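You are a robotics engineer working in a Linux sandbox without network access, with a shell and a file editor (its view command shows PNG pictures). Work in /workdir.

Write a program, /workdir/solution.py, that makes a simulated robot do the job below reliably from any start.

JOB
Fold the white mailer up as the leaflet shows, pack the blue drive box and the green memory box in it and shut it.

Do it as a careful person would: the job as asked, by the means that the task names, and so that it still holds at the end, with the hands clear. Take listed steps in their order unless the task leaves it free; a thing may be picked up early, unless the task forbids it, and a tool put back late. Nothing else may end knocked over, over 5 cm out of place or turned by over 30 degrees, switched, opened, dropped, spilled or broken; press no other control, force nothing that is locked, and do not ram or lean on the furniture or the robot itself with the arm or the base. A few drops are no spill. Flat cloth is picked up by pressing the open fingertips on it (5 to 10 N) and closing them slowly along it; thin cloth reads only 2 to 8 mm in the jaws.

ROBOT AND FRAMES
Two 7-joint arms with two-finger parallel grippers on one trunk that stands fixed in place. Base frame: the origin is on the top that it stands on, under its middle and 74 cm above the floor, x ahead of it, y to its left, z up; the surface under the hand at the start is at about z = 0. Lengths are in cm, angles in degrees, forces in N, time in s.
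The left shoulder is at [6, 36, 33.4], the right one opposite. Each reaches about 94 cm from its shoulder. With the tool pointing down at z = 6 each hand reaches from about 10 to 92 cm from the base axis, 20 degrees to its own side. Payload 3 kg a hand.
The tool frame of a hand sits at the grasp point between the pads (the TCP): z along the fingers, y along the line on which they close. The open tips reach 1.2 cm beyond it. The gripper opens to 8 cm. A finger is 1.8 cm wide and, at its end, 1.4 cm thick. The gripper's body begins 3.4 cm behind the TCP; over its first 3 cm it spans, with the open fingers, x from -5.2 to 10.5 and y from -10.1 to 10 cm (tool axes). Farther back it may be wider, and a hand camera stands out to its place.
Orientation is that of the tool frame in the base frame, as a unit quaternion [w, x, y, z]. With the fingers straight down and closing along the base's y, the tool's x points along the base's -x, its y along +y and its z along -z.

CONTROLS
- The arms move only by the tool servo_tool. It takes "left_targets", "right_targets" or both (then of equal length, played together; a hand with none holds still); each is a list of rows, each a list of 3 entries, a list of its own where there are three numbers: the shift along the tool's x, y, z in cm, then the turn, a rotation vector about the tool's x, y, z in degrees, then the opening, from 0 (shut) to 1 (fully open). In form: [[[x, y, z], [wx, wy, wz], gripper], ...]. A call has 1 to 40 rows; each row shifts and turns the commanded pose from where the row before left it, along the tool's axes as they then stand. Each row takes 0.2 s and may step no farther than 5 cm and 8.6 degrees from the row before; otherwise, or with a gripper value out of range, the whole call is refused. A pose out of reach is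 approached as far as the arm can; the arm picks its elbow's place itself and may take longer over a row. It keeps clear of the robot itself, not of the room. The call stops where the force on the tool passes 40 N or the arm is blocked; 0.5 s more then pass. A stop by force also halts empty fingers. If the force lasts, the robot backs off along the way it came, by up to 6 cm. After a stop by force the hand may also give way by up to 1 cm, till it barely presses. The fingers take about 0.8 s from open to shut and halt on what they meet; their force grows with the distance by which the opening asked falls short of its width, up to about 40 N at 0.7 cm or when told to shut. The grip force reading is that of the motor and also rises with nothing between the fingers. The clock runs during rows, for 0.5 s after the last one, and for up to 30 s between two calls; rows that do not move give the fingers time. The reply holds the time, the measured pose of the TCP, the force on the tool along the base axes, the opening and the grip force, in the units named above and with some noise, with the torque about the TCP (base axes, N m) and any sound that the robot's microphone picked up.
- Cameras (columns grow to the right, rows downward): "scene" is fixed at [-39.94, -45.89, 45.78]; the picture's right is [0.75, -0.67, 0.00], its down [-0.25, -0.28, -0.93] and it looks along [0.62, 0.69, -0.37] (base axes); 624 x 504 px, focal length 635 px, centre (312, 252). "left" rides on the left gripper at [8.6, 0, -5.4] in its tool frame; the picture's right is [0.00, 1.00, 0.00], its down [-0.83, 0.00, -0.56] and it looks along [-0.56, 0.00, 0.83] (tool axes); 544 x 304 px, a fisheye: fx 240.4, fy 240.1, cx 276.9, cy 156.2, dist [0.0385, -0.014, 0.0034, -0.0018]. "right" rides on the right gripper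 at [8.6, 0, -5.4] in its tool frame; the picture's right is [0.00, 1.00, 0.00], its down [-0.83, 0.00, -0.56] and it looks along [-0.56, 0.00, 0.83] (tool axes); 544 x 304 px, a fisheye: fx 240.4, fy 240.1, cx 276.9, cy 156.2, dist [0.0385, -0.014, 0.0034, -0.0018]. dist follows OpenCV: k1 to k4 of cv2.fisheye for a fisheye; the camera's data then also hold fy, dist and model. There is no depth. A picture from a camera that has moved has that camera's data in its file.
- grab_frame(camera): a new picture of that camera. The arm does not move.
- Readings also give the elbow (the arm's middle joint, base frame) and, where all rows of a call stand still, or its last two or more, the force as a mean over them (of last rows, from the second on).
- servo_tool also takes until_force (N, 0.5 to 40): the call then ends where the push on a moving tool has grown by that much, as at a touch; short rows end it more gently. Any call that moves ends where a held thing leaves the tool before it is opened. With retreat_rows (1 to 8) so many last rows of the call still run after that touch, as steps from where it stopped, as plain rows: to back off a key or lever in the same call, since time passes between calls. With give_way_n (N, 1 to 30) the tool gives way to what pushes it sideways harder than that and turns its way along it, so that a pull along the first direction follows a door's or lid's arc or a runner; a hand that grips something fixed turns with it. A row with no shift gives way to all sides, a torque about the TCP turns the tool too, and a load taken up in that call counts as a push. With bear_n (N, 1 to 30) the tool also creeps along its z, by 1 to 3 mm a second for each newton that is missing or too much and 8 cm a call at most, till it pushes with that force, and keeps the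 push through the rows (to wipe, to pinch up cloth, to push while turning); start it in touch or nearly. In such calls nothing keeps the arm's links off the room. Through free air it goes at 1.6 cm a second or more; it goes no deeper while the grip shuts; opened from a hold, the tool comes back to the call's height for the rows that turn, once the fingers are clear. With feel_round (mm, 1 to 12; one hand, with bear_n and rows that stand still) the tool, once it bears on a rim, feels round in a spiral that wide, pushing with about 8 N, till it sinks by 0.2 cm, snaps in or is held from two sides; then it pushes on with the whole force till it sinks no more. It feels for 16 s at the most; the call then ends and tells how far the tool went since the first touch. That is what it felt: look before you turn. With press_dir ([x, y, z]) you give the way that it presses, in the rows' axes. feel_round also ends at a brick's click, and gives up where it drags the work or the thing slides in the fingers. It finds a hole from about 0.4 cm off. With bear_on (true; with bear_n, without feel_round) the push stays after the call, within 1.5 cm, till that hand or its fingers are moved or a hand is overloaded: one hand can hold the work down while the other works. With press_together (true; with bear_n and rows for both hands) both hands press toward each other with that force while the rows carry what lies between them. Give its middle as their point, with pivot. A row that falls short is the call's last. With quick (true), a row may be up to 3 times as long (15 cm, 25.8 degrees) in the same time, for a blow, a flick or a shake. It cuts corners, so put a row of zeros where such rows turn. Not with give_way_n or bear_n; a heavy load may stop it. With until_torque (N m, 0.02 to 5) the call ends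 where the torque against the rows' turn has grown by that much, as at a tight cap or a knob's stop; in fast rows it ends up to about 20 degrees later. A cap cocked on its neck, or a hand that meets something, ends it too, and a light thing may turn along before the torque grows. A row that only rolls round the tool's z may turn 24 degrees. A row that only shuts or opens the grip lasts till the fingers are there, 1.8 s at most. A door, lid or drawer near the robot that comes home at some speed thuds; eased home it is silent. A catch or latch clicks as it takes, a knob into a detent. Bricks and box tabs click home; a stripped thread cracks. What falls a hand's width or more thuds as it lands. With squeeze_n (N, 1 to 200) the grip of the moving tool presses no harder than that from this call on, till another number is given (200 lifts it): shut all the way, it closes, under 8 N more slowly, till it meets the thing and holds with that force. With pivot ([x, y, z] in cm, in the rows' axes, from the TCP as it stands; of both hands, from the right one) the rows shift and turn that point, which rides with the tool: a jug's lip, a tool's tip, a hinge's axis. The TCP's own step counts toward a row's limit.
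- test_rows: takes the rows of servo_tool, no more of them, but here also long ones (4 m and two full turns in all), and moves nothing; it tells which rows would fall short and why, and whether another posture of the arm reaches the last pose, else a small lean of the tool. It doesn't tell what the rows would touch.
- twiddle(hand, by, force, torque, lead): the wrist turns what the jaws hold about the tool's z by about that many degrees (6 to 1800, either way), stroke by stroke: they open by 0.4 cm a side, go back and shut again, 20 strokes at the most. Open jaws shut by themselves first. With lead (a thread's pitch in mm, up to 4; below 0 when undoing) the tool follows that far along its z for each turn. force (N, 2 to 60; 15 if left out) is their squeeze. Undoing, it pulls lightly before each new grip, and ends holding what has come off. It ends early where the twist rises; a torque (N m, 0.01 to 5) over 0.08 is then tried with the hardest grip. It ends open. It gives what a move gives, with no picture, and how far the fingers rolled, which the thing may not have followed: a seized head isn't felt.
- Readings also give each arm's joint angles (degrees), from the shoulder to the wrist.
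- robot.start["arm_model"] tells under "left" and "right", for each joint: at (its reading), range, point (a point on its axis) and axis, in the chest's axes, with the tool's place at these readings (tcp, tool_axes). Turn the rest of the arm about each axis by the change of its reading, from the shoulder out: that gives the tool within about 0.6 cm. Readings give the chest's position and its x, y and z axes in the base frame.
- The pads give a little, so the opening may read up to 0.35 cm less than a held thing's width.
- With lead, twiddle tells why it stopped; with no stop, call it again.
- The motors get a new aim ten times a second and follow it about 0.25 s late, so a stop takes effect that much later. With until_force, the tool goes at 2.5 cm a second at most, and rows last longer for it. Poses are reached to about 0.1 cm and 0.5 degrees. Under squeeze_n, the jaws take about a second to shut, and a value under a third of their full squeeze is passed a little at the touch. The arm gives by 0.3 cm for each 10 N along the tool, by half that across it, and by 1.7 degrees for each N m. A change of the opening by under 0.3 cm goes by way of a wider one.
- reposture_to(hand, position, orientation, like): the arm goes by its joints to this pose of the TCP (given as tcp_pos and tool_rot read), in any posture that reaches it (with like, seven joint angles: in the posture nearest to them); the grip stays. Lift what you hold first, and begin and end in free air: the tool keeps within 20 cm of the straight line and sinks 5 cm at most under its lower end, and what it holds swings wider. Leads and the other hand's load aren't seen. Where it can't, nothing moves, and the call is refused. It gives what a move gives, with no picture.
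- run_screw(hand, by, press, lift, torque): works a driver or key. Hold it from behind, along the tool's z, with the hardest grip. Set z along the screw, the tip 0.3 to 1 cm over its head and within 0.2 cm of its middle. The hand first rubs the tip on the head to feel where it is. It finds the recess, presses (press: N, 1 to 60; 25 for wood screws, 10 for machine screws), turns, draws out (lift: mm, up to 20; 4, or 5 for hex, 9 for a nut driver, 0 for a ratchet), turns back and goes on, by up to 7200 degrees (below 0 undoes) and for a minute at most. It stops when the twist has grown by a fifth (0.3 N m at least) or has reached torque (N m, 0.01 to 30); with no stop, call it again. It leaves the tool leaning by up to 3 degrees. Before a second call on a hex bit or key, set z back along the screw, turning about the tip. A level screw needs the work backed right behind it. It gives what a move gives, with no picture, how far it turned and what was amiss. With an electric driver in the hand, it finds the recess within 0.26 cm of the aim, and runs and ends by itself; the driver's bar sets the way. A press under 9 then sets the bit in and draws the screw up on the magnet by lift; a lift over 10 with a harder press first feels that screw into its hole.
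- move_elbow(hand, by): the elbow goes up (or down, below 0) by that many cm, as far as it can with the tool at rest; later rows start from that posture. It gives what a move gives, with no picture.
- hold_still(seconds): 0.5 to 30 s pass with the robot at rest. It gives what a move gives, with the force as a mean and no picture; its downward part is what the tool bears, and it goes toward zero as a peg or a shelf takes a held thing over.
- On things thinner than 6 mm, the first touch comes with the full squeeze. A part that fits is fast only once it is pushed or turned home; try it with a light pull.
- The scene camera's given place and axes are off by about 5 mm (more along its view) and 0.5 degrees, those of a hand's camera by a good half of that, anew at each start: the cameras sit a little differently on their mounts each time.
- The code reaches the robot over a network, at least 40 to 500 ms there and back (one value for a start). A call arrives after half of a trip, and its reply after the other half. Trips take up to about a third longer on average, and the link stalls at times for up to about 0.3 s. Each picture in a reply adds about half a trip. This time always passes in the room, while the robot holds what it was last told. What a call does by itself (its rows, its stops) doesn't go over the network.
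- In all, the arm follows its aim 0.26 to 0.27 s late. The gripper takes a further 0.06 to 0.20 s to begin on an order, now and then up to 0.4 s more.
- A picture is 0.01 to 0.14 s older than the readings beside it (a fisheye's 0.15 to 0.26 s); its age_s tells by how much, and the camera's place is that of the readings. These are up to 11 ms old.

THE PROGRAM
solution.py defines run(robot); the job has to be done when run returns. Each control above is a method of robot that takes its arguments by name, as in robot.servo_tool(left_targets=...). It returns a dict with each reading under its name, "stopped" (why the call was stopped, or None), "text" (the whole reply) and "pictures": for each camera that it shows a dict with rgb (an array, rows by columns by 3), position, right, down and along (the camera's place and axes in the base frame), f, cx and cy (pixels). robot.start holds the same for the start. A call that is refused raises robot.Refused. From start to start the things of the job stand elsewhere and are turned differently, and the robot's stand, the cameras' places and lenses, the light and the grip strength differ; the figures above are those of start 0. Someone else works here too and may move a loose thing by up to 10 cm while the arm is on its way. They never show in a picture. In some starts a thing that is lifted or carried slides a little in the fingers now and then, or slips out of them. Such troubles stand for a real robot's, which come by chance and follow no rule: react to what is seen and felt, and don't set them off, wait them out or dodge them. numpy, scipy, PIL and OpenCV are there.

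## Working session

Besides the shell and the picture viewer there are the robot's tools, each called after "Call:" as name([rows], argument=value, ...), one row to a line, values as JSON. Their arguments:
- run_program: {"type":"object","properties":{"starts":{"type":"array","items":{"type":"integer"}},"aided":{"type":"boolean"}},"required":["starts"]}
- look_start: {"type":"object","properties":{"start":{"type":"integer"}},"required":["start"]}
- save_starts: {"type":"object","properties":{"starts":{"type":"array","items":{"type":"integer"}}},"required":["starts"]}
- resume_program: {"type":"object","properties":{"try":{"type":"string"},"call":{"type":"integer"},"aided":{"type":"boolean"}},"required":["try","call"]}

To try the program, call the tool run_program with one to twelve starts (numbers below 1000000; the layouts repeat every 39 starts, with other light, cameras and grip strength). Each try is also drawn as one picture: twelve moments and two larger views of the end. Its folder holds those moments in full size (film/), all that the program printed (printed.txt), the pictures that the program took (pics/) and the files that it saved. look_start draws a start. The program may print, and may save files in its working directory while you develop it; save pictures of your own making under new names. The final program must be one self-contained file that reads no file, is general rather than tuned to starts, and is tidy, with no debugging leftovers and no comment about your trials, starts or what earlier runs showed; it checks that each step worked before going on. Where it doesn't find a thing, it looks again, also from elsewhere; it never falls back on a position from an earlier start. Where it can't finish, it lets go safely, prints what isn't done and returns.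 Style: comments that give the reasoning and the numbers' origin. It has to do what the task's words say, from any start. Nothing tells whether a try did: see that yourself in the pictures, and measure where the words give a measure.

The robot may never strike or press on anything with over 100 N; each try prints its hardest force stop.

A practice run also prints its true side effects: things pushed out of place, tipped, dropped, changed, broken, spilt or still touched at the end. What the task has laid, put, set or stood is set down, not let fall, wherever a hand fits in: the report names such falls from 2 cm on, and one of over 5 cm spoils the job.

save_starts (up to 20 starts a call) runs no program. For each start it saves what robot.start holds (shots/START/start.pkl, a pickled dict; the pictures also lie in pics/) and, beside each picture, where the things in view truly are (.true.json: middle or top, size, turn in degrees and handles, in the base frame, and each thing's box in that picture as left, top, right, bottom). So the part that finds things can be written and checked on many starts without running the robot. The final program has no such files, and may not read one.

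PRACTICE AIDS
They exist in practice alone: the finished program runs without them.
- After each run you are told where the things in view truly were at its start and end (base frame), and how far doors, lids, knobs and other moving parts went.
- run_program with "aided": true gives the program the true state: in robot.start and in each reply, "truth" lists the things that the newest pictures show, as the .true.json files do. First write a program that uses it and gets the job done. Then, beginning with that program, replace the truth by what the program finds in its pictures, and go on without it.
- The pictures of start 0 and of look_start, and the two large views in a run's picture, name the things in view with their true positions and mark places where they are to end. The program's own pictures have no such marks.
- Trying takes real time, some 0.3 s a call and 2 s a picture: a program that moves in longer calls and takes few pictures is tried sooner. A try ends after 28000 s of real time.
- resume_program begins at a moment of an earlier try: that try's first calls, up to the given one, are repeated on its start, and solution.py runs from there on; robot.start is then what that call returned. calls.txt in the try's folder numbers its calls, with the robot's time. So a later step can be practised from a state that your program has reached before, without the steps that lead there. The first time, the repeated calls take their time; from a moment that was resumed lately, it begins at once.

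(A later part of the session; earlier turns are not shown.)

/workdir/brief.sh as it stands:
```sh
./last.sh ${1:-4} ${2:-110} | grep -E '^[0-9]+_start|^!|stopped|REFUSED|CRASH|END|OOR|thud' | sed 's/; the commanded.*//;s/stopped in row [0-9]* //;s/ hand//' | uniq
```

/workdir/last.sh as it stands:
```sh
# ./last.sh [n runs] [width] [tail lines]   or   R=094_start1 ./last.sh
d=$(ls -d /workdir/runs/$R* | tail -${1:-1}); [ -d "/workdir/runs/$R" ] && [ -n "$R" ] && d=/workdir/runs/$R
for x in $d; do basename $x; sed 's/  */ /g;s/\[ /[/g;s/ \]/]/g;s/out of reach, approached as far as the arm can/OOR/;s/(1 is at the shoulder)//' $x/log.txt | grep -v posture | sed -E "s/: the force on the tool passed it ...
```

Call:
run_program(starts=[1153,1154,1155,1156,1157,1158,1159,1160,1161,1162,1163,1164], aided=true)

```text
start 1153: the program ran to its end; ended at 1049 s after 389 calls; force stops 0; side effects: blue drive box was let fall 2 cm into its place; picture: runs/147_start1153/film.png
truly, at the start (base frame, cm): white mailer middle [13.0, 11.4, 0.2], turned -82.0 degrees; blue drive box middle [25.4, 35.8, 0.8], turned -45.0 degrees; white mailer inside top [13.4, 11.4, 0.3], turned -82.0 degrees; green memory box middle [3.6, -16.1, 0.8], turned 77.0 degrees; mailer leaflet middle [53.2, 15.3, 13.3], turned -72.0 degrees; white mailer tuck flap middle [37.2, 14.6, 0.2], turned to -0.0 degrees (shut 90.0, open 0.0); white mailer right lid wing middle [30.8, 3.8, 0.2], turned to 0.0 degrees (shut 90.0, open 0.0); white mailer lid middle [29.4, 13.5, 0.2], turned to -0.0 degrees (shut 90.0, open 0.0); white mailer right back ear middle [22.6, 1.7, 0.2], turned to 0.0 degrees (shut 90.0, open 0.0); white mailer left lid wing middle [28.2, 23.3, 0.2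], turned to 0.0 degrees (shut 90.0, open 0.0); white mailer back wall middle [21.3, 12.5, 0.2], turned to -0.0 degrees (shut 90.0, open 0.0); insulating tape middle [66.0, -21.0, 1.0], turned -90.0 degrees; white mailer right outer wall middle [14.6, -0.3, 0.2], turned to -0.0 degrees (shut 90.0, open 0.0); white mailer right wall top middle [15.0, -3.6, 0.2], turned to 0.0 degrees (shut 90.0, open 0.0); white mailer right inner wall middle [15.4, -6.8, 0.2], turned to 0.0 degrees (shut 90.0, open 0.0)
truly, at the end (base frame, cm): white mailer left wall top middle [26.1, -18.1, 6.1], turned to 90.4 degrees (shut 90.0, open 0.0); white mailer left outer wall middle [26.2, -18.4, 3.1], turned to 89.5 degrees (shut 90.0, open 0.0); white mailer left lid wing middle [26.0, -17.4, 3.9], turned to 88.3 degrees (shut 90.0, open 0.0); white mailer left inner wall middle [26.0, -17.8, 3.2], turned to 89.5 degrees (shut 90.0, open 0.0)
truly, parts that move: white mailer tuck flap turns from 90 (shut) to 0 (open) degrees: -0 at the start, -0 to 101 on the way, 90.3 at the end; white mailer right lid wing turns from 90 (shut) to 0 (open) degrees: 0 at the start, 0 to 162.8 on the way, 93.6 at the end; white mailer lid turns from 90 (shut) to 0 (open) degrees: -0 at the start, -2.5 to 88.7 on the way, 88.7 at the end; white mailer right back ear turns from 90 (shut) to 0 (open) degrees: 0 at the start, 0 to 144.3 on the way, 89.5 at the end; white mailer left lid wing turns from 90 (shut) to 0 (open) degrees: 0 at the start, 0 to 153.4 on the way, 88.3 at the end; white mailer back wall turns from 90 (shut) to 0 (open) degrees: -0 at the start, -0 to 91.3 on the way, 91.3 at the end; white mailer right outer wall turns from 90 (shut) to 0 (open) degrees: -0 at the start, -0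 to 90.4 on the way, 89.5 at the end; white mailer right wall top turns from 90 (shut) to 0 (open) degrees: 0 at the start, 0 to 98.1 on the way, 88.1 at the end

start 1154: the program ran to its end; ended at 1150 s after 364 calls; force stops 0; side effects: blue drive box was let fall 2 cm into its place; picture: runs/147_start1154/film.png
truly, at the start (base frame, cm): white mailer middle [13.1, 10.4, 0.2], turned -86.0 degrees; blue drive box middle [28.4, 35.5, 0.8], turned 110.0 degrees; white mailer inside top [13.5, 10.4, 0.3], turned -86.0 degrees; green memory box middle [13.9, -18.6, 0.8], turned 28.0 degrees; mailer leaflet middle [51.4, 18.2, 13.3], turned -97.0 degrees; white mailer tuck flap middle [37.4, 12.0, 0.2], turned to -0.0 degrees (shut 90.0, open 0.0); white mailer left lid wing middle [29.0, 21.3, 0.2], turned to 0.0 degrees (shut 90.0, open 0.0); insulating tape middle [66.0, -21.0, 1.0], turned -90.0 degrees; white mailer left back ear middle [20.6, 21.8, 0.2], turned to 0.0 degrees (shut 90.0, open 0.0); white mailer right lid wing middle [30.3, 1.7, 0.2], turned to 0.0 degrees (shut 90.0, open 0.0); white mailer left inner wall middle [11.9, 28.7, 0.2], turned to 0.0 degrees (shut 90.0, open 0.0); white mailer lid middle [29.6, 11.5, 0.2], turned to -0.0 degrees (shut 90.0, open 0.0); white mailer left wall top middle [12.1, 25.5, 0.2], turned to 0.0 degrees (shut 90.0, open 0.0)
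truly, at the end (base frame, cm): white mailer left wall top middle [26.3, -18.6, 6.1], turned to 89.2 degrees (shut 90.0, open 0.0); white mailer left outer wall middle [26.4, -18.9, 3.1], turned to 89.5 degrees (shut 90.0, open 0.0); white mailer left lid wing middle [25.5, -17.8, 4.0], turned to 92.7 degrees (shut 90.0, open 0.0); white mailer left inner wall middle [26.2, -18.2, 3.2], turned to 90.1 degrees (shut 90.0, open 0.0); mailer leaflet middle [51.4, 18.2, 13.3], turned -97.0 degrees
truly, parts that move: white mailer tuck flap turns from 90 (shut) to 0 (open) degrees: -0 at the start, -0 to 100.7 on the way, 83.8 at the end; white mailer left lid wing turns from 90 (shut) to 0 (open) degrees: 0 at the start, 0 to 161.7 on the way, 92.7 at the end; white mailer left back ear turns from 90 (shut) to 0 (open) degrees: 0 at the start, 0 to 143.9 on the way, 89.4 at the end; white mailer right lid wing turns from 90 (shut) to 0 (open) degrees: 0 at the start, 0 to 164.8 on the way, 94.9 at the end; white mailer left inner wall turns from 90 (shut) to 0 (open) degrees: 0 at the start, 0 to 111.6 on the way, 90.1 at the end; white mailer lid turns from 90 (shut) to 0 (open) degrees: -0 at the start, -1.5 to 94.2 on the way, 94.2 at the end; white mailer left wall top turns from 90 (shut) to 0 (open) degrees: 0 at the start, -0.8 to 90.5 on the way, 89.2 at the end; white mailer back wall turns from 90 (shut) to 0 (open) degrees: -0 at the start, -0.1 to 87 on the way, 84.8 at the end

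start 1155: the program ran to its end; ended at 1060 s after 327 calls; force stops 0; side effects: none; picture: runs/147_start1155/film.png
truly, at the start (base frame, cm): white mailer middle [22.1, 0.7, 0.2], turned 120.0 degrees; blue drive box middle [22.5, -26.7, 0.8], turned 25.0 degrees; white mailer inside top [21.8, 0.5, 0.3], turned 120.0 degrees; green memory box middle [27.1, 45.0, 0.8], turned -103.0 degrees; white mailer left front ear middle [34.6, -4.6, 0.2], turned to -0.0 degrees (shut 90.0, open 0.0); white mailer left inner wall middle [31.2, -15.2, 0.2], turned to 0.0 degrees (shut 90.0, open 0.0); white mailer left wall top middle [29.6, -12.4, 0.2], turned to 0.0 degrees (shut 90.0, open 0.0)
truly, at the end (base frame, cm): white mailer left wall top middle [23.9, -17.6, 6.1], turned to 82.5 degrees (shut 90.0, open 0.0); white mailer left lid wing middle [24.3, -16.9, 3.9], turned to 90.5 degrees (shut 90.0, open 0.0); white mailer left outer wall middle [23.7, -17.9, 3.1], turned to 89.6 degrees (shut 90.0, open 0.0); white mailer left inner wall middle [24.1, -17.3, 3.2], turned to 96.7 degrees (shut 90.0, open 0.0)
truly, parts that move: white mailer left front ear turns from 90 (shut) to 0 (open) degrees: -0 at the start, -0 to 144.6 on the way, 89.4 at the end; white mailer left inner wall turns from 90 (shut) to 0 (open) degrees: 0 at the start, 0 to 110.4 on the way, 96.7 at the end; white mailer left wall top turns from 90 (shut) to 0 (open) degrees: 0 at the start, -0.7 to 89.6 on the way, 82.5 at the end; white mailer right front ear turns from 90 (shut) to 0 (open) degrees: -0 at the start, -0 to 143.6 on the way, 89.4 at the end; white mailer right wall top turns from 90 (shut) to 0 (open) degrees: 0 at the start, 0 to 98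 on the way, 88.2 at the end; white mailer right outer wall turns from 90 (shut) to 0 (open) degrees: -0 at the start, -0.1 to 90.4 on the way, 89.5 at the end; white mailer right inner wall turns from 90 (shut) to 0 (open) degrees: 0 at the start, 0 to 108.9 on the way, 91.1 at the end; white mailer right back ear turns from 90 (shut) to 0 (open) degrees: 0 at the start, 0 to 140.8 on the way, 89.5 at the end

start 1156: the program ran to its end; ended at 994 s after 350 calls; force stops 3, the hardest at 47 N; side effects: none; picture: runs/147_start1156/film.png
truly, at the start (base frame, cm): white mailer middle [17.7, 0.1, 0.2], turned 106.0 degrees; blue drive box middle [20.2, -30.4, 0.8], turned 144.0 degrees; white mailer inside top [17.3, 0.0, 0.3], turned 106.0 degrees; green memory box middle [18.2, 26.3, 0.8], turned 159.0 degrees; white mailer left inner wall middle [22.6, -17.5, 0.2], turned to 0.0 degrees (shut 90.0, open 0.0); white mailer left front ear middle [28.5, -8.1, 0.2], turned to -0.0 degrees (shut 90.0, open 0.0); white mailer left wall top middle [21.7, -14.4, 0.2], turned to 0.0 degrees (shut 90.0, open 0.0)
truly, at the end (base frame, cm): white mailer middle [27.6, -10.1, 0.2], turned 60.0 degrees; white mailer left wall top middle [23.3, -17.5, 6.1], turned to 86.1 degrees (shut 90.0, open 0.0); white mailer left front ear middle [26.2, -19.1, 3.2], turned to 89.4 degrees (shut 90.0, open 0.0); white mailer left outer wall middle [23.2, -17.7, 3.1], turned to 89.5 degrees (shut 90.0, open 0.0); white mailer left lid wing middle [23.3, -16.5, 3.8], turned to 89.8 degrees (shut 90.0, open 0.0); white mailer left inner wall middle [23.5, -17.1, 3.2], turned to 93.2 degrees (shut 90.0, open 0.0)
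truly, parts that move: white mailer left inner wall turns from 90 (shut) to 0 (open) degrees: 0 at the start, 0 to 110.2 on the way, 93.2 at the end; white mailer left front ear turns from 90 (shut) to 0 (open) degrees: -0 at the start, -0 to 143.9 on the way, 89.4 at the end; white mailer left wall top turns from 90 (shut) to 0 (open) degrees: 0 at the start, -0.7 to 90.4 on the way, 86.1 at the end; white mailer right front ear turns from 90 (shut) to 0 (open) degrees: -0 at the start, -0 to 143.2 on the way, 89.4 at the end; white mailer right wall top turns from 90 (shut) to 0 (open) degrees: 0 at the start, 0 to 98 on the way, 89.3 at the end; white mailer right outer wall turns from 90 (shut) to 0 (open) degrees: -0 at the start, -0 to 90.5 on the way, 89.5 at the end; white mailer right inner wall turns from 90 (shut) to 0 (open) degrees: 0 at the start, -0.1 to 106.5 on the way, 90 at the end; white mailer front wall turns from 90 (shut) to 0 (open) degrees: 0 at the start, -0.1 to 87.4 on the way, 84 at the end

start 1157: the program ran to its end; ended at 1080 s after 370 calls; force stops 0; side effects: none; picture: runs/147_start1157/film.png
truly, at the start (base frame, cm): white mailer middle [4.0, -18.9, 0.2], turned -77.0 degrees; blue drive box middle [12.4, 17.8, 0.8], turned 46.0 degrees; white mailer inside top [4.4, -18.9, 0.3], turned -77.0 degrees; green memory box middle [21.8, -35.9, 0.8], turned 129.0 degrees; mailer leaflet middle [51.1, -18.3, 13.3], turned -81.0 degrees; white mailer tuck flap middle [27.8, -13.6, 0.2], turned to -0.0 degrees (shut 90.0, open 0.0); white mailer left lid wing middle [18.0, -5.7, 0.2], turned to 0.0 degrees (shut 90.0, open 0.0); white mailer lid middle [20.2, -15.3, 0.2], turned to -0.0 degrees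 (shut 90.0, open 0.0); white mailer right lid wing middle [22.4, -24.9, 0.2], turned to 0.0 degrees (shut 90.0, open 0.0)
truly, at the end (base frame, cm): white mailer left wall top middle [26.1, -18.5, 6.1], turned to 88.8 degrees (shut 90.0, open 0.0); white mailer left outer wall middle [26.2, -18.8, 3.1], turned to 89.5 degrees (shut 90.0, open 0.0); white mailer left lid wing middle [25.3, -17.7, 3.9], turned to 92.1 degrees (shut 90.0, open 0.0); white mailer left inner wall middle [26.0, -18.1, 3.2], turned to 90.5 degrees (shut 90.0, open 0.0); mailer leaflet middle [51.1, -18.3, 13.3], turned -81.0 degrees; mug middle [58.0, -60.0, 4.8], turned -50.0 degrees
truly, parts that move: white mailer tuck flap turns from 90 (shut) to 0 (open) degrees: -0 at the start, -0 to 100.5 on the way, 82.8 at the end; white mailer left lid wing turns from 90 (shut) to 0 (open) degrees: 0 at the start, 0 to 161.7 on the way, 92.1 at the end; white mailer lid turns from 90 (shut) to 0 (open) degrees: -0 at the start, -0.8 to 95.4 on the way, 95.4 at the end; white mailer right lid wing turns from 90 (shut) to 0 (open) degrees: 0 at the start, 0 to 159.8 on the way, 91.9 at the end; white mailer right back ear turns from 90 (shut) to 0 (open) degrees: 0 at the start, 0 to 144.2 on the way, 89.4 at the end; white mailer left back ear turns from 90 (shut) to 0 (open) degrees: 0 at the start, 0 to 143.3 on the way, 89.4 at the end; white mailer left inner wall turns from 90 (shut) to 0 (open) degrees: 0 at the start, 0 to 110.2 on the way, 90.5 at the end; white mailer left wall top turns from 90 (shut) to 0 (open) degrees: 0 at the start, -0.7 to 89.5 on the way, 88.8 at the end

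start 1158: the program ran to its end; ended at 978 s after 355 calls; force stops 0; side effects: none; picture: runs/147_start1158/film.png
truly, at the start (base frame, cm): white mailer middle [12.0, -19.3, 0.2], turned -108.0 degrees; blue drive box middle [13.7, 16.4, 0.8], turned -154.0 degrees; white mailer inside top [12.4, -19.4, 0.3], turned -108.0 degrees; green memory box middle [23.8, -55.3, 0.8], turned -173.0 degrees; mailer leaflet middle [51.4, -12.2, 13.3], turned -75.0 degrees; white mailer right lid wing middle [24.8, -33.7, 0.2], turned to 0.0 degrees (shut 90.0, open 0.0); white mailer tuck flap middle [35.2, -26.7, 0.2], turned to -0.0 degrees (shut 90.0, open 0.0); white mailer right back ear middle [16.5, -32.1, 0.2], turned to 0.0 degrees (shut 90.0, open 0.0); white mailer lid middle [27.8, -24.3, 0.2], turned to -0.0 degrees (shut 90.0, open 0.0); mug middle [63.0, -65.0, 4.8], turned -50.0 degrees; white mailer back wall middle [20.0, -21.8, 0.2], turned to -0.0 degrees (shut 90.0, open 0.0); insulating tape middle [66.0, -51.0, 1.0], turned -90.0 degrees; white mailer right outer wall middle [8.4, -30.5, 0.2], turned to -0.0 degrees (shut 90.0, open 0.0); white mailer left lid wing middle [30.8, -15.0, 0.2], turned to 0.0 degrees (shut 90.0, open 0.0)
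truly, at the end (base frame, cm): white mailer middle [24.1, -10.0, 0.2], turned 104.0 degrees; white mailer left wall top middle [26.2, -18.3, 6.1], turned to 88.1 degrees (shut 90.0, open 0.0); white mailer left outer wall middle [26.3, -18.6, 3.1], turned to 89.5 degrees (shut 90.0, open 0.0); white mailer left lid wing middle [26.0, -17.4, 3.9], turned to 92.9 degrees (shut 90.0, open 0.0); white mailer left inner wall middle [26.1, -17.9, 3.2], turned to 91.2 degrees (shut 90.0, open 0.0)
truly, parts that move: white mailer right lid wing turns from 90 (shut) to 0 (open) degrees: 0 at the start, 0 to 160.2 on the way, 91.1 at the end; white mailer tuck flap turns from 90 (shut) to 0 (open) degrees: -0 at the start, -0 to 102.3 on the way, 90.2 at the end; white mailer right back ear turns from 90 (shut) to 0 (open) degrees: 0 at the start, 0 to 143.4 on the way, 89.4 at the end; white mailer lid turns from 90 (shut) to 0 (open) degrees: -0 at the start, -2.6 to 88.8 on the way, 88.7 at the end; white mailer back wall turns from 90 (shut) to 0 (open) degrees: -0 at the start, -0.1 to 91.3 on the way, 91.3 at the end; white mailer right outer wall turns from 90 (shut) to 0 (open) degrees: -0 at the start, -0 to 90.1 on the way, 89.5 at the end; white mailer left lid wing turns from 90 (shut) to 0 (open) degrees: 0 at the start, -0.7 to 162.1 on the way, 92.9 at the end; white mailer left inner wall turns from 90 (shut) to 0 (open) degrees: 0 at the start, 0 to 110.7 on the way, 91.2 at the end

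start 1159: the program ran to its end; ended at 1088 s after 352 calls; force stops 0; side effects: none; picture: runs/147_start1159/film.png
truly, at the start (base frame, cm): white mailer middle [27.9, 5.3, 0.2], turned 53.0 degrees; blue drive box middle [23.3, -32.9, 0.8], turned 100.0 degrees; white mailer inside top [27.6, 5.5, 0.3], turned 53.0 degrees; green memory box middle [29.1, 29.9, 0.8], turned 18.0 degrees; white mailer front wall middle [34.5, 0.3, 0.2], turned to 0.0 degrees (shut 90.0, open 0.0); white mailer right inner wall middle [38.9, 19.9, 0.2], turned to 0.0 degrees (shut 90.0, open 0.0); white mailer left front ear middle [27.9, -8.3, 0.2], turned to -0.0 degrees (shut 90.0, open 0.0); white mailer right front ear middle [41.0, 9.0, 0.2], turned to -0.0 degrees (shut 90.0, open 0.0); white mailer right wall top middle [36.9, 17.4, 0.2], turned to 0.0 degrees (shut 90.0, open 0.0); white mailer right outer wall middle [35.0, 14.7, 0.2], turned to -0.0 degrees (shut 90.0, open 0.0); white mailer left outer wall middle [20.8, -4.1, 0.2], turned to -0.0 degrees (shut 90.0, open 0.0); white mailer right back ear middle [27.8, 18.9, 0.2], turned to 0.0 degrees (shut 90.0, open 0.0); white mailer left wall top middle [18.8, -6.8, 0.2], turned to 0.0 degrees (shut 90.0, open 0.0)
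truly, at the end (base frame, cm): white mailer left wall top middle [23.6, -17.2, 6.1], turned to 85.2 degrees (shut 90.0, open 0.0); white mailer left lid wing middle [24.1, -16.5, 4.0], turned to 90.0 degrees (shut 90.0, open 0.0); white mailer left outer wall middle [23.5, -17.5, 3.1], turned to 89.5 degrees (shut 90.0, open 0.0); white mailer left inner wall middle [23.8, -16.9, 3.2], turned to 94.1 degrees (shut 90.0, open 0.0)
truly, parts that move: white mailer front wall turns from 90 (shut) to 0 (open) degrees: 0 at the start, -0.2 to 87.7 on the way, 83.9 at the end; white mailer right inner wall turns from 90 (shut) to 0 (open) degrees: 0 at the start, 0 to 107.5 on the way, 90.6 at the end; white mailer left front ear turns from 90 (shut) to 0 (open) degrees: -0 at the start, -0 to 144.3 on the way, 89.4 at the end; white mailer right front ear turns from 90 (shut) to 0 (open) degrees: -0 at the start, -0 to 142.5 on the way, 89.4 at the end; white mailer right wall top turns from 90 (shut) to 0 (open) degrees: 0 at the start, 0 to 98.1 on the way, 88.7 at the end; white mailer right outer wall turns from 90 (shut) to 0 (open) degrees: -0 at the start, -0 to 90.4 on the way, 89.5 at the end; white mailer left outer wall turns from 90 (shut) to 0 (open) degrees: -0 at the start, -0.1 to 90.4 on the way, 89.5 at the end; white mailer right back ear turns from 90 (shut) to 0 (open) degrees: 0 at the start, -0.1 to 142.8 on the way, 89.5 at the end

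start 1160: the program ran to its end; ended at 974 s after 344 calls; force stops 0; side effects: none; picture: runs/147_start1160/film.png
truly, at the start (base frame, cm): white mailer middle [9.7, -16.1, 0.2], turned -79.0 degrees; blue drive box middle [17.4, 19.1, 0.8], turned -117.0 degrees; white mailer inside top [10.1, -16.1, 0.3], turned -79.0 degrees; green memory box middle [22.6, -54.3, 0.8], turned -19.0 degrees; mailer leaflet middle [58.1, -11.0, 13.3], turned -81.0 degrees; white mailer right inner wall middle [13.3, -34.1, 0.2], turned to 0.0 degrees (shut 90.0, open 0.0); white mailer right lid wing middle [27.9, -22.5, 0.2], turned to 0.0 degrees (shut 90.0, open 0.0); white mailer right back ear middle [19.9, -25.2, 0.2], turned to 0.0 degrees (shut 90.0, open 0.0); white mailer right wall top middle [12.7, -30.9, 0.2], turned to 0.0 degrees (shut 90.0, open 0.0); white mailer right outer wall middle [12.1, -27.7, 0.2], turned to -0.0 degrees (shut 90.0, open 0.0); white mailer tuck flap middle [33.6, -11.3, 0.2], turned to -0.0 degrees (shut 90.0, open 0.0); mug middle [63.0, -65.0, 4.8], turned -50.0 degrees
truly, at the end (base frame, cm): white mailer left wall top middle [24.1, -16.8, 6.1], turned to 86.1 degrees (shut 90.0, open 0.0); white mailer left lid wing middle [24.5, -16.2, 3.9], turned to 88.9 degrees (shut 90.0, open 0.0); white mailer left outer wall middle [24.0, -17.1, 3.1], turned to 89.5 degrees (shut 90.0, open 0.0); white mailer left inner wall middle [24.3, -16.5, 3.2], turned to 93.2 degrees (shut 90.0, open 0.0)
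truly, parts that move: white mailer right inner wall turns from 90 (shut) to 0 (open) degrees: 0 at the start, 0 to 104.5 on the way, 89.4 at the end; white mailer right lid wing turns from 90 (shut) to 0 (open) degrees: 0 at the start, 0 to 164.9 on the way, 95 at the end; white mailer right back ear turns from 90 (shut) to 0 (open) degrees: 0 at the start, 0 to 144.1 on the way, 89.5 at the end; white mailer right wall top turns from 90 (shut) to 0 (open) degrees: 0 at the start, 0 to 98 on the way, 89.9 at the end; white mailer right outer wall turns from 90 (shut) to 0 (open) degrees: -0 at the start, -0 to 90.4 on the way, 89.5 at the end; white mailer tuck flap turns from 90 (shut) to 0 (open) degrees: -0 at the start, -0 to 101.4 on the way, 90 at the end; white mailer left lid wing turns from 90 (shut) to 0 (open) degrees: 0 at the start, 0 to 154.1 on the way, 88.9 at the end; white mailer left inner wall turns from 90 (shut) to 0 (open) degrees: 0 at the start, 0 to 110 on the way, 93.2 at the end

start 1161: the program ran to its end; ended at 910 s after 326 calls; force stops 0; side effects: none; picture: runs/147_start1161/film.png
truly, at the start (base frame, cm): white mailer middle [26.7, 14.5, 0.2], turned 89.0 degrees; blue drive box middle [19.4, -21.2, 0.8], turned -73.0 degrees; white mailer inside top [26.3, 14.5, 0.3], turned 89.0 degrees; green memory box middle [33.4, 43.1, 0.8], turned -13.0 degrees; white mailer left front ear middle [34.8, 3.6, 0.2], turned to -0.0 degrees (shut 90.0, open 0.0); white mailer front wall middle [35.0, 14.4, 0.2], turned to 0.0 degrees (shut 90.0, open 0.0); white mailer left outer wall middle [26.6, 2.7, 0.2], turned to -0.0 degrees (shut 90.0, open 0.0); white mailer left wall top middle [26.6, -0.6,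 0.2], turned to 0.0 degrees (shut 90.0, open 0.0); white mailer right front ear middle [35.0, 25.3, 0.2], turned to -0.0 degrees (shut 90.0, open 0.0); white mailer left inner wall middle [26.5, -3.8, 0.2], turned to 0.0 degrees (shut 90.0, open 0.0); white mailer right outer wall middle [26.8, 26.3, 0.2], turned to -0.0 degrees (shut 90.0, open 0.0); white mailer left back ear middle [18.4, 3.7, 0.2], turned to 0.0 degrees (shut 90.0, open 0.0); white mailer right inner wall middle [26.9, 32.8, 0.2], turned to 0.0 degrees (shut 90.0, open 0.0); white mailer back wall middle [18.3, 14.6, 0.2], turned to -0.0 degrees (shut 90.0, open 0.0); white mailer right wall top middle [26.8, 29.6, 0.2], turned to 0.0 degrees (shut 90.0, open 0.0)
truly, at the end (base frame, cm): white mailer left wall top middle [23.6, -17.1, 6.1], turned to 84.8 degrees (shut 90.0, open 0.0); white mailer left lid wing middle [24.0, -16.4, 3.8], turned to 88.9 degrees (shut 90.0, open 0.0); white mailer left outer wall middle [23.5, -17.4, 3.1], turned to 89.5 degrees (shut 90.0, open 0.0); white mailer left inner wall middle [23.8, -16.7, 3.2], turned to 94.5 degrees (shut 90.0, open 0.0)
truly, parts that move: white mailer left front ear turns from 90 (shut) to 0 (open) degrees: -0 at the start, -0 to 144.2 on the way, 89.4 at the end; white mailer front wall turns from 90 (shut) to 0 (open) degrees: 0 at the start, -0.1 to 88.1 on the way, 83.9 at the end; white mailer left outer wall turns from 90 (shut) to 0 (open) degrees: -0 at the start, -0 to 90.4 on the way, 89.5 at the end; white mailer left wall top turns from 90 (shut) to 0 (open) degrees: 0 at the start, -0.8 to 90.1 on the way, 84.8 at the end; white mailer right front ear turns from 90 (shut) to 0 (open) degrees: -0 at the start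, -0 to 143 on the way, 89.4 at the end; white mailer left inner wall turns from 90 (shut) to 0 (open) degrees: 0 at the start, 0 to 110.1 on the way, 94.5 at the end; white mailer right outer wall turns from 90 (shut) to 0 (open) degrees: -0 at the start, -0 to 90.5 on the way, 89.5 at the end; white mailer left back ear turns from 90 (shut) to 0 (open) degrees: 0 at the start, 0 to 145.6 on the way, 89.5 at the end

start 1162: the program ran to its end; ended at 969 s after 318 calls; force stops 0; side effects: none; picture: runs/147_start1162/film.png
truly, at the start (base frame, cm): white mailer middle [26.5, -0.8, 0.2], turned 92.0 degrees; blue drive box middle [26.0, -40.5, 0.8], turned 26.0 degrees; white mailer inside top [26.1, -0.8, 0.3], turned 92.0 degrees; green memory box middle [12.2, 19.8, 0.8], turned 135.0 degrees; white mailer right front ear middle [34.2, 10.4, 0.2], turned to -0.0 degrees (shut 90.0, open 0.0); white mailer front wall middle [34.8, -0.4, 0.2], turned to 0.0 degrees (shut 90.0, open 0.0); white mailer right wall top middle [25.8, 14.3, 0.2], turned to 0.0 degrees (shut 90.0, open 0.0); white mailer right inner wall middle [25.7, 17.5, 0.2], turned to 0.0 degrees (shut 90.0, open 0.0); white mailer right outer wall middle [26.0, 11.0, 0.2], turned to -0.0 degrees (shut 90.0, open 0.0); white mailer left front ear middle [35.2, -11.3, 0.2], turned to -0.0 degrees (shut 90.0, open 0.0)
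truly, at the end (base frame, cm): white mailer left wall top middle [23.4, -17.2, 6.1], turned to 86.2 degrees (shut 90.0, open 0.0); white mailer left lid wing middle [23.8, -16.5, 3.8], turned to 88.9 degrees (shut 90.0, open 0.0); white mailer left outer wall middle [23.3, -17.5, 3.1], turned to 89.5 degrees (shut 90.0, open 0.0); white mailer left inner wall middle [23.6, -16.8, 3.2], turned to 93.1 degrees (shut 90.0, open 0.0)
truly, parts that move: white mailer right front ear turns from 90 (shut) to 0 (open) degrees: -0 at the start, -0 to 144.7 on the way, 89.4 at the end; white mailer front wall turns from 90 (shut) to 0 (open) degrees: 0 at the start, -0.4 to 88.3 on the way, 83.9 at the end; white mailer right wall top turns from 90 (shut) to 0 (open) degrees: 0 at the start, 0 to 98.4 on the way, 89.5 at the end; white mailer right inner wall turns from 90 (shut) to 0 (open) degrees: 0 at the start, -0.8 to 109.2 on the way, 89.8 at the end; white mailer right outer wall turns from 90 (shut) to 0 (open) degrees: -0 at the start, -0 to 90.4 on the way, 89.5 at the end; white mailer left front ear turns from 90 (shut) to 0 (open) degrees: -0 at the start, -0 to 142.2 on the way, 89.4 at the end; white mailer left inner wall turns from 90 (shut) to 0 (open) degrees: 0 at the start, 0 to 110.1 on the way, 93.1 at the end; white mailer right back ear turns from 90 (shut) to 0 (open) degrees: 0 at the start, 0 to 142.5 on the way, 89.5 at the end

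start 1163: the program ran to its end; ended at 1088 s after 383 calls; force stops 3, the hardest at 40 N; side effects: none; picture: runs/147_start1163/film.png
truly, at the start (base frame, cm): white mailer middle [19.7, 4.5, 0.2], turned 102.0 degrees; blue drive box middle [15.4, -24.5, 0.8], turned 125.0 degrees; white mailer inside top [19.4, 4.4, 0.3], turned 102.0 degrees; green memory box middle [0.0, 22.0, 0.8], turned -47.0 degrees; white mailer right front ear middle [25.6, 16.8, 0.2], turned to -0.0 degrees (shut 90.0, open 0.0); white mailer left front ear middle [30.0, -4.5, 0.2], turned to -0.0 degrees (shut 90.0, open 0.0)
truly, at the end (base frame, cm): white mailer left wall top middle [23.7, -17.3, 6.1], turned to 81.2 degrees (shut 90.0, open 0.0); white mailer left outer wall middle [23.5, -17.6, 3.1], turned to 89.6 degrees (shut 90.0, open 0.0); white mailer left lid wing middle [24.0, -16.6, 3.8], turned to 88.9 degrees (shut 90.0, open 0.0); white mailer left inner wall middle [23.9, -17.0, 3.3], turned to 98.0 degrees (shut 90.0, open 0.0)
truly, parts that move: white mailer right front ear turns from 90 (shut) to 0 (open) degrees: -0 at the start, -0 to 142 on the way, 89.4 at the end; white mailer left front ear turns from 90 (shut) to 0 (open) degrees: -0 at the start, -0 to 143.7 on the way, 89.4 at the end; white mailer right outer wall turns from 90 (shut) to 0 (open) degrees: -0 at the start, -0 to 90.4 on the way, 89.5 at the end; white mailer right wall top turns from 90 (shut) to 0 (open) degrees: 0 at the start, 0 to 98 on the way, 88.8 at the end; white mailer right inner wall turns from 90 (shut) to 0 (open) degrees: 0 at the start, 0 to 110.6 on the way, 90.5 at the end; white mailer right back ear turns from 90 (shut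) to 0 (open) degrees: 0 at the start, 0 to 142.7 on the way, 89.5 at the end; white mailer front wall turns from 90 (shut) to 0 (open) degrees: 0 at the start, -0.1 to 86.8 on the way, 84 at the end; white mailer back wall turns from 90 (shut) to 0 (open) degrees: -0 at the start, -0.1 to 91.3 on the way, 91.3 at the end

start 1164: the program ran to its end; ended at 1111 s after 351 calls; force stops 1, the hardest at 40 N; side effects: none; picture: runs/147_start1164/film.png
truly, at the start (base frame, cm): white mailer middle [20.1, 21.7, 0.2], turned 70.0 degrees; blue drive box middle [15.2, -12.5, 0.8], turned -164.0 degrees; white mailer inside top [19.7, 21.8, 0.3], turned 70.0 degrees; green memory box middle [24.4, 51.0, 0.8], turned -91.0 degrees; white mailer front wall middle [27.9, 18.9, 0.2], turned to 0.0 degrees (shut 90.0, open 0.0); white mailer left front ear middle [24.1, 8.7, 0.2], turned to -0.0 degrees (shut 90.0, open 0.0); white mailer right front ear middle [31.5, 29.1, 0.2], turned to -0.0 degrees (shut 90.0, open 0.0)
truly, at the end (base frame, cm): white mailer left wall top middle [23.9, -17.3, 6.1], turned to 86.2 degrees (shut 90.0, open 0.0); white mailer left outer wall middle [23.8, -17.6, 3.1], turned to 89.5 degrees (shut 90.0, open 0.0); white mailer left lid wing middle [24.4, -16.5, 3.8], turned to 92.1 degrees (shut 90.0, open 0.0); white mailer left inner wall middle [24.1, -17.0, 3.2], turned to 93.1 degrees (shut 90.0, open 0.0)
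truly, parts that move: white mailer front wall turns from 90 (shut) to 0 (open) degrees: 0 at the start, -0.3 to 89 on the way, 83.9 at the end; white mailer left front ear turns from 90 (shut) to 0 (open) degrees: -0 at the start, -0 to 145.5 on the way, 89.4 at the end; white mailer right front ear turns from 90 (shut) to 0 (open) degrees: -0 at the start, -0 to 143.5 on the way, 89.4 at the end; white mailer right inner wall turns from 90 (shut) to 0 (open) degrees: 0 at the start, 0 to 101.5 on the way, 90.3 at the end; white mailer right wall top turns from 90 (shut) to 0 (open) degrees: 0 at the start, 0 to 98.1 on the way, 89 at the end; white mailer right outer wall turns from 90 (shut) to 0 (open) degrees: -0 at the start, -0 to 90.4 on the way, 89.5 at the end; white mailer right back ear turns from 90 (shut) to 0 (open) degrees: 0 at the start, 0 to 139.9 on the way, 89.5 at the end; white mailer left outer wall turns from 90 (shut) to 0 (open) degrees: -0 at the start, -0.1 to 90.2 on the way, 89.5 at the end
```

```bash
cd /workdir && cp good2.py solution.py && ./brief.sh 12 | cut -c1-170
```

```text
147_start1153
END B91>91 L89>89 T90>90 rt88 lt90
147_start1154
END B85>85 L94>94 T84>84 rt89 lt89
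147_start1155
END B91>91 L89>89 T90>90 rt88 lt82
147_start1156
 22>> (left) at 40 N
 24>> (left) at 47 N
! 24 setting the green box aside: (left) at 47 N (the
 187>> (right) at 40 N
END B87>87 L94>94 T85>85 rt89 lt86
147_start1157
! again 350 shutting the lid
END B85>85 L95>95 T83>83 rt87 lt89
147_start1158
END B91>91 L89>89 T90>90 rt89 lt88
147_start1159
! 36 setting the blue box aside: the box has been moved
END B91>91 L88>88 T91>91 rt89 lt85
147_start1160
 37>> (right): the held thing left the tool
! 39 setting the green box aside: the box is not in the jaws
END B91>91 L89>89 T90>90 rt90 lt86
147_start1161
END B91>91 L89>89 T90>90 rt89 lt85
147_start1162
END B91>91 L90>90 T90>90 rt90 lt86
147_start1163
 71>> (left) at 40 N
 73>> (left) at 40 N
 75>> (left) at 40 N
END B91>91 L90>90 T89>89 rt89 lt81
147_start1164
 32>> stopped (left) at 40 N
! 32 setting the green box aside: stopped (left) at 40 N
END B91>91 L90>90 T90>90 rt89 lt86
```

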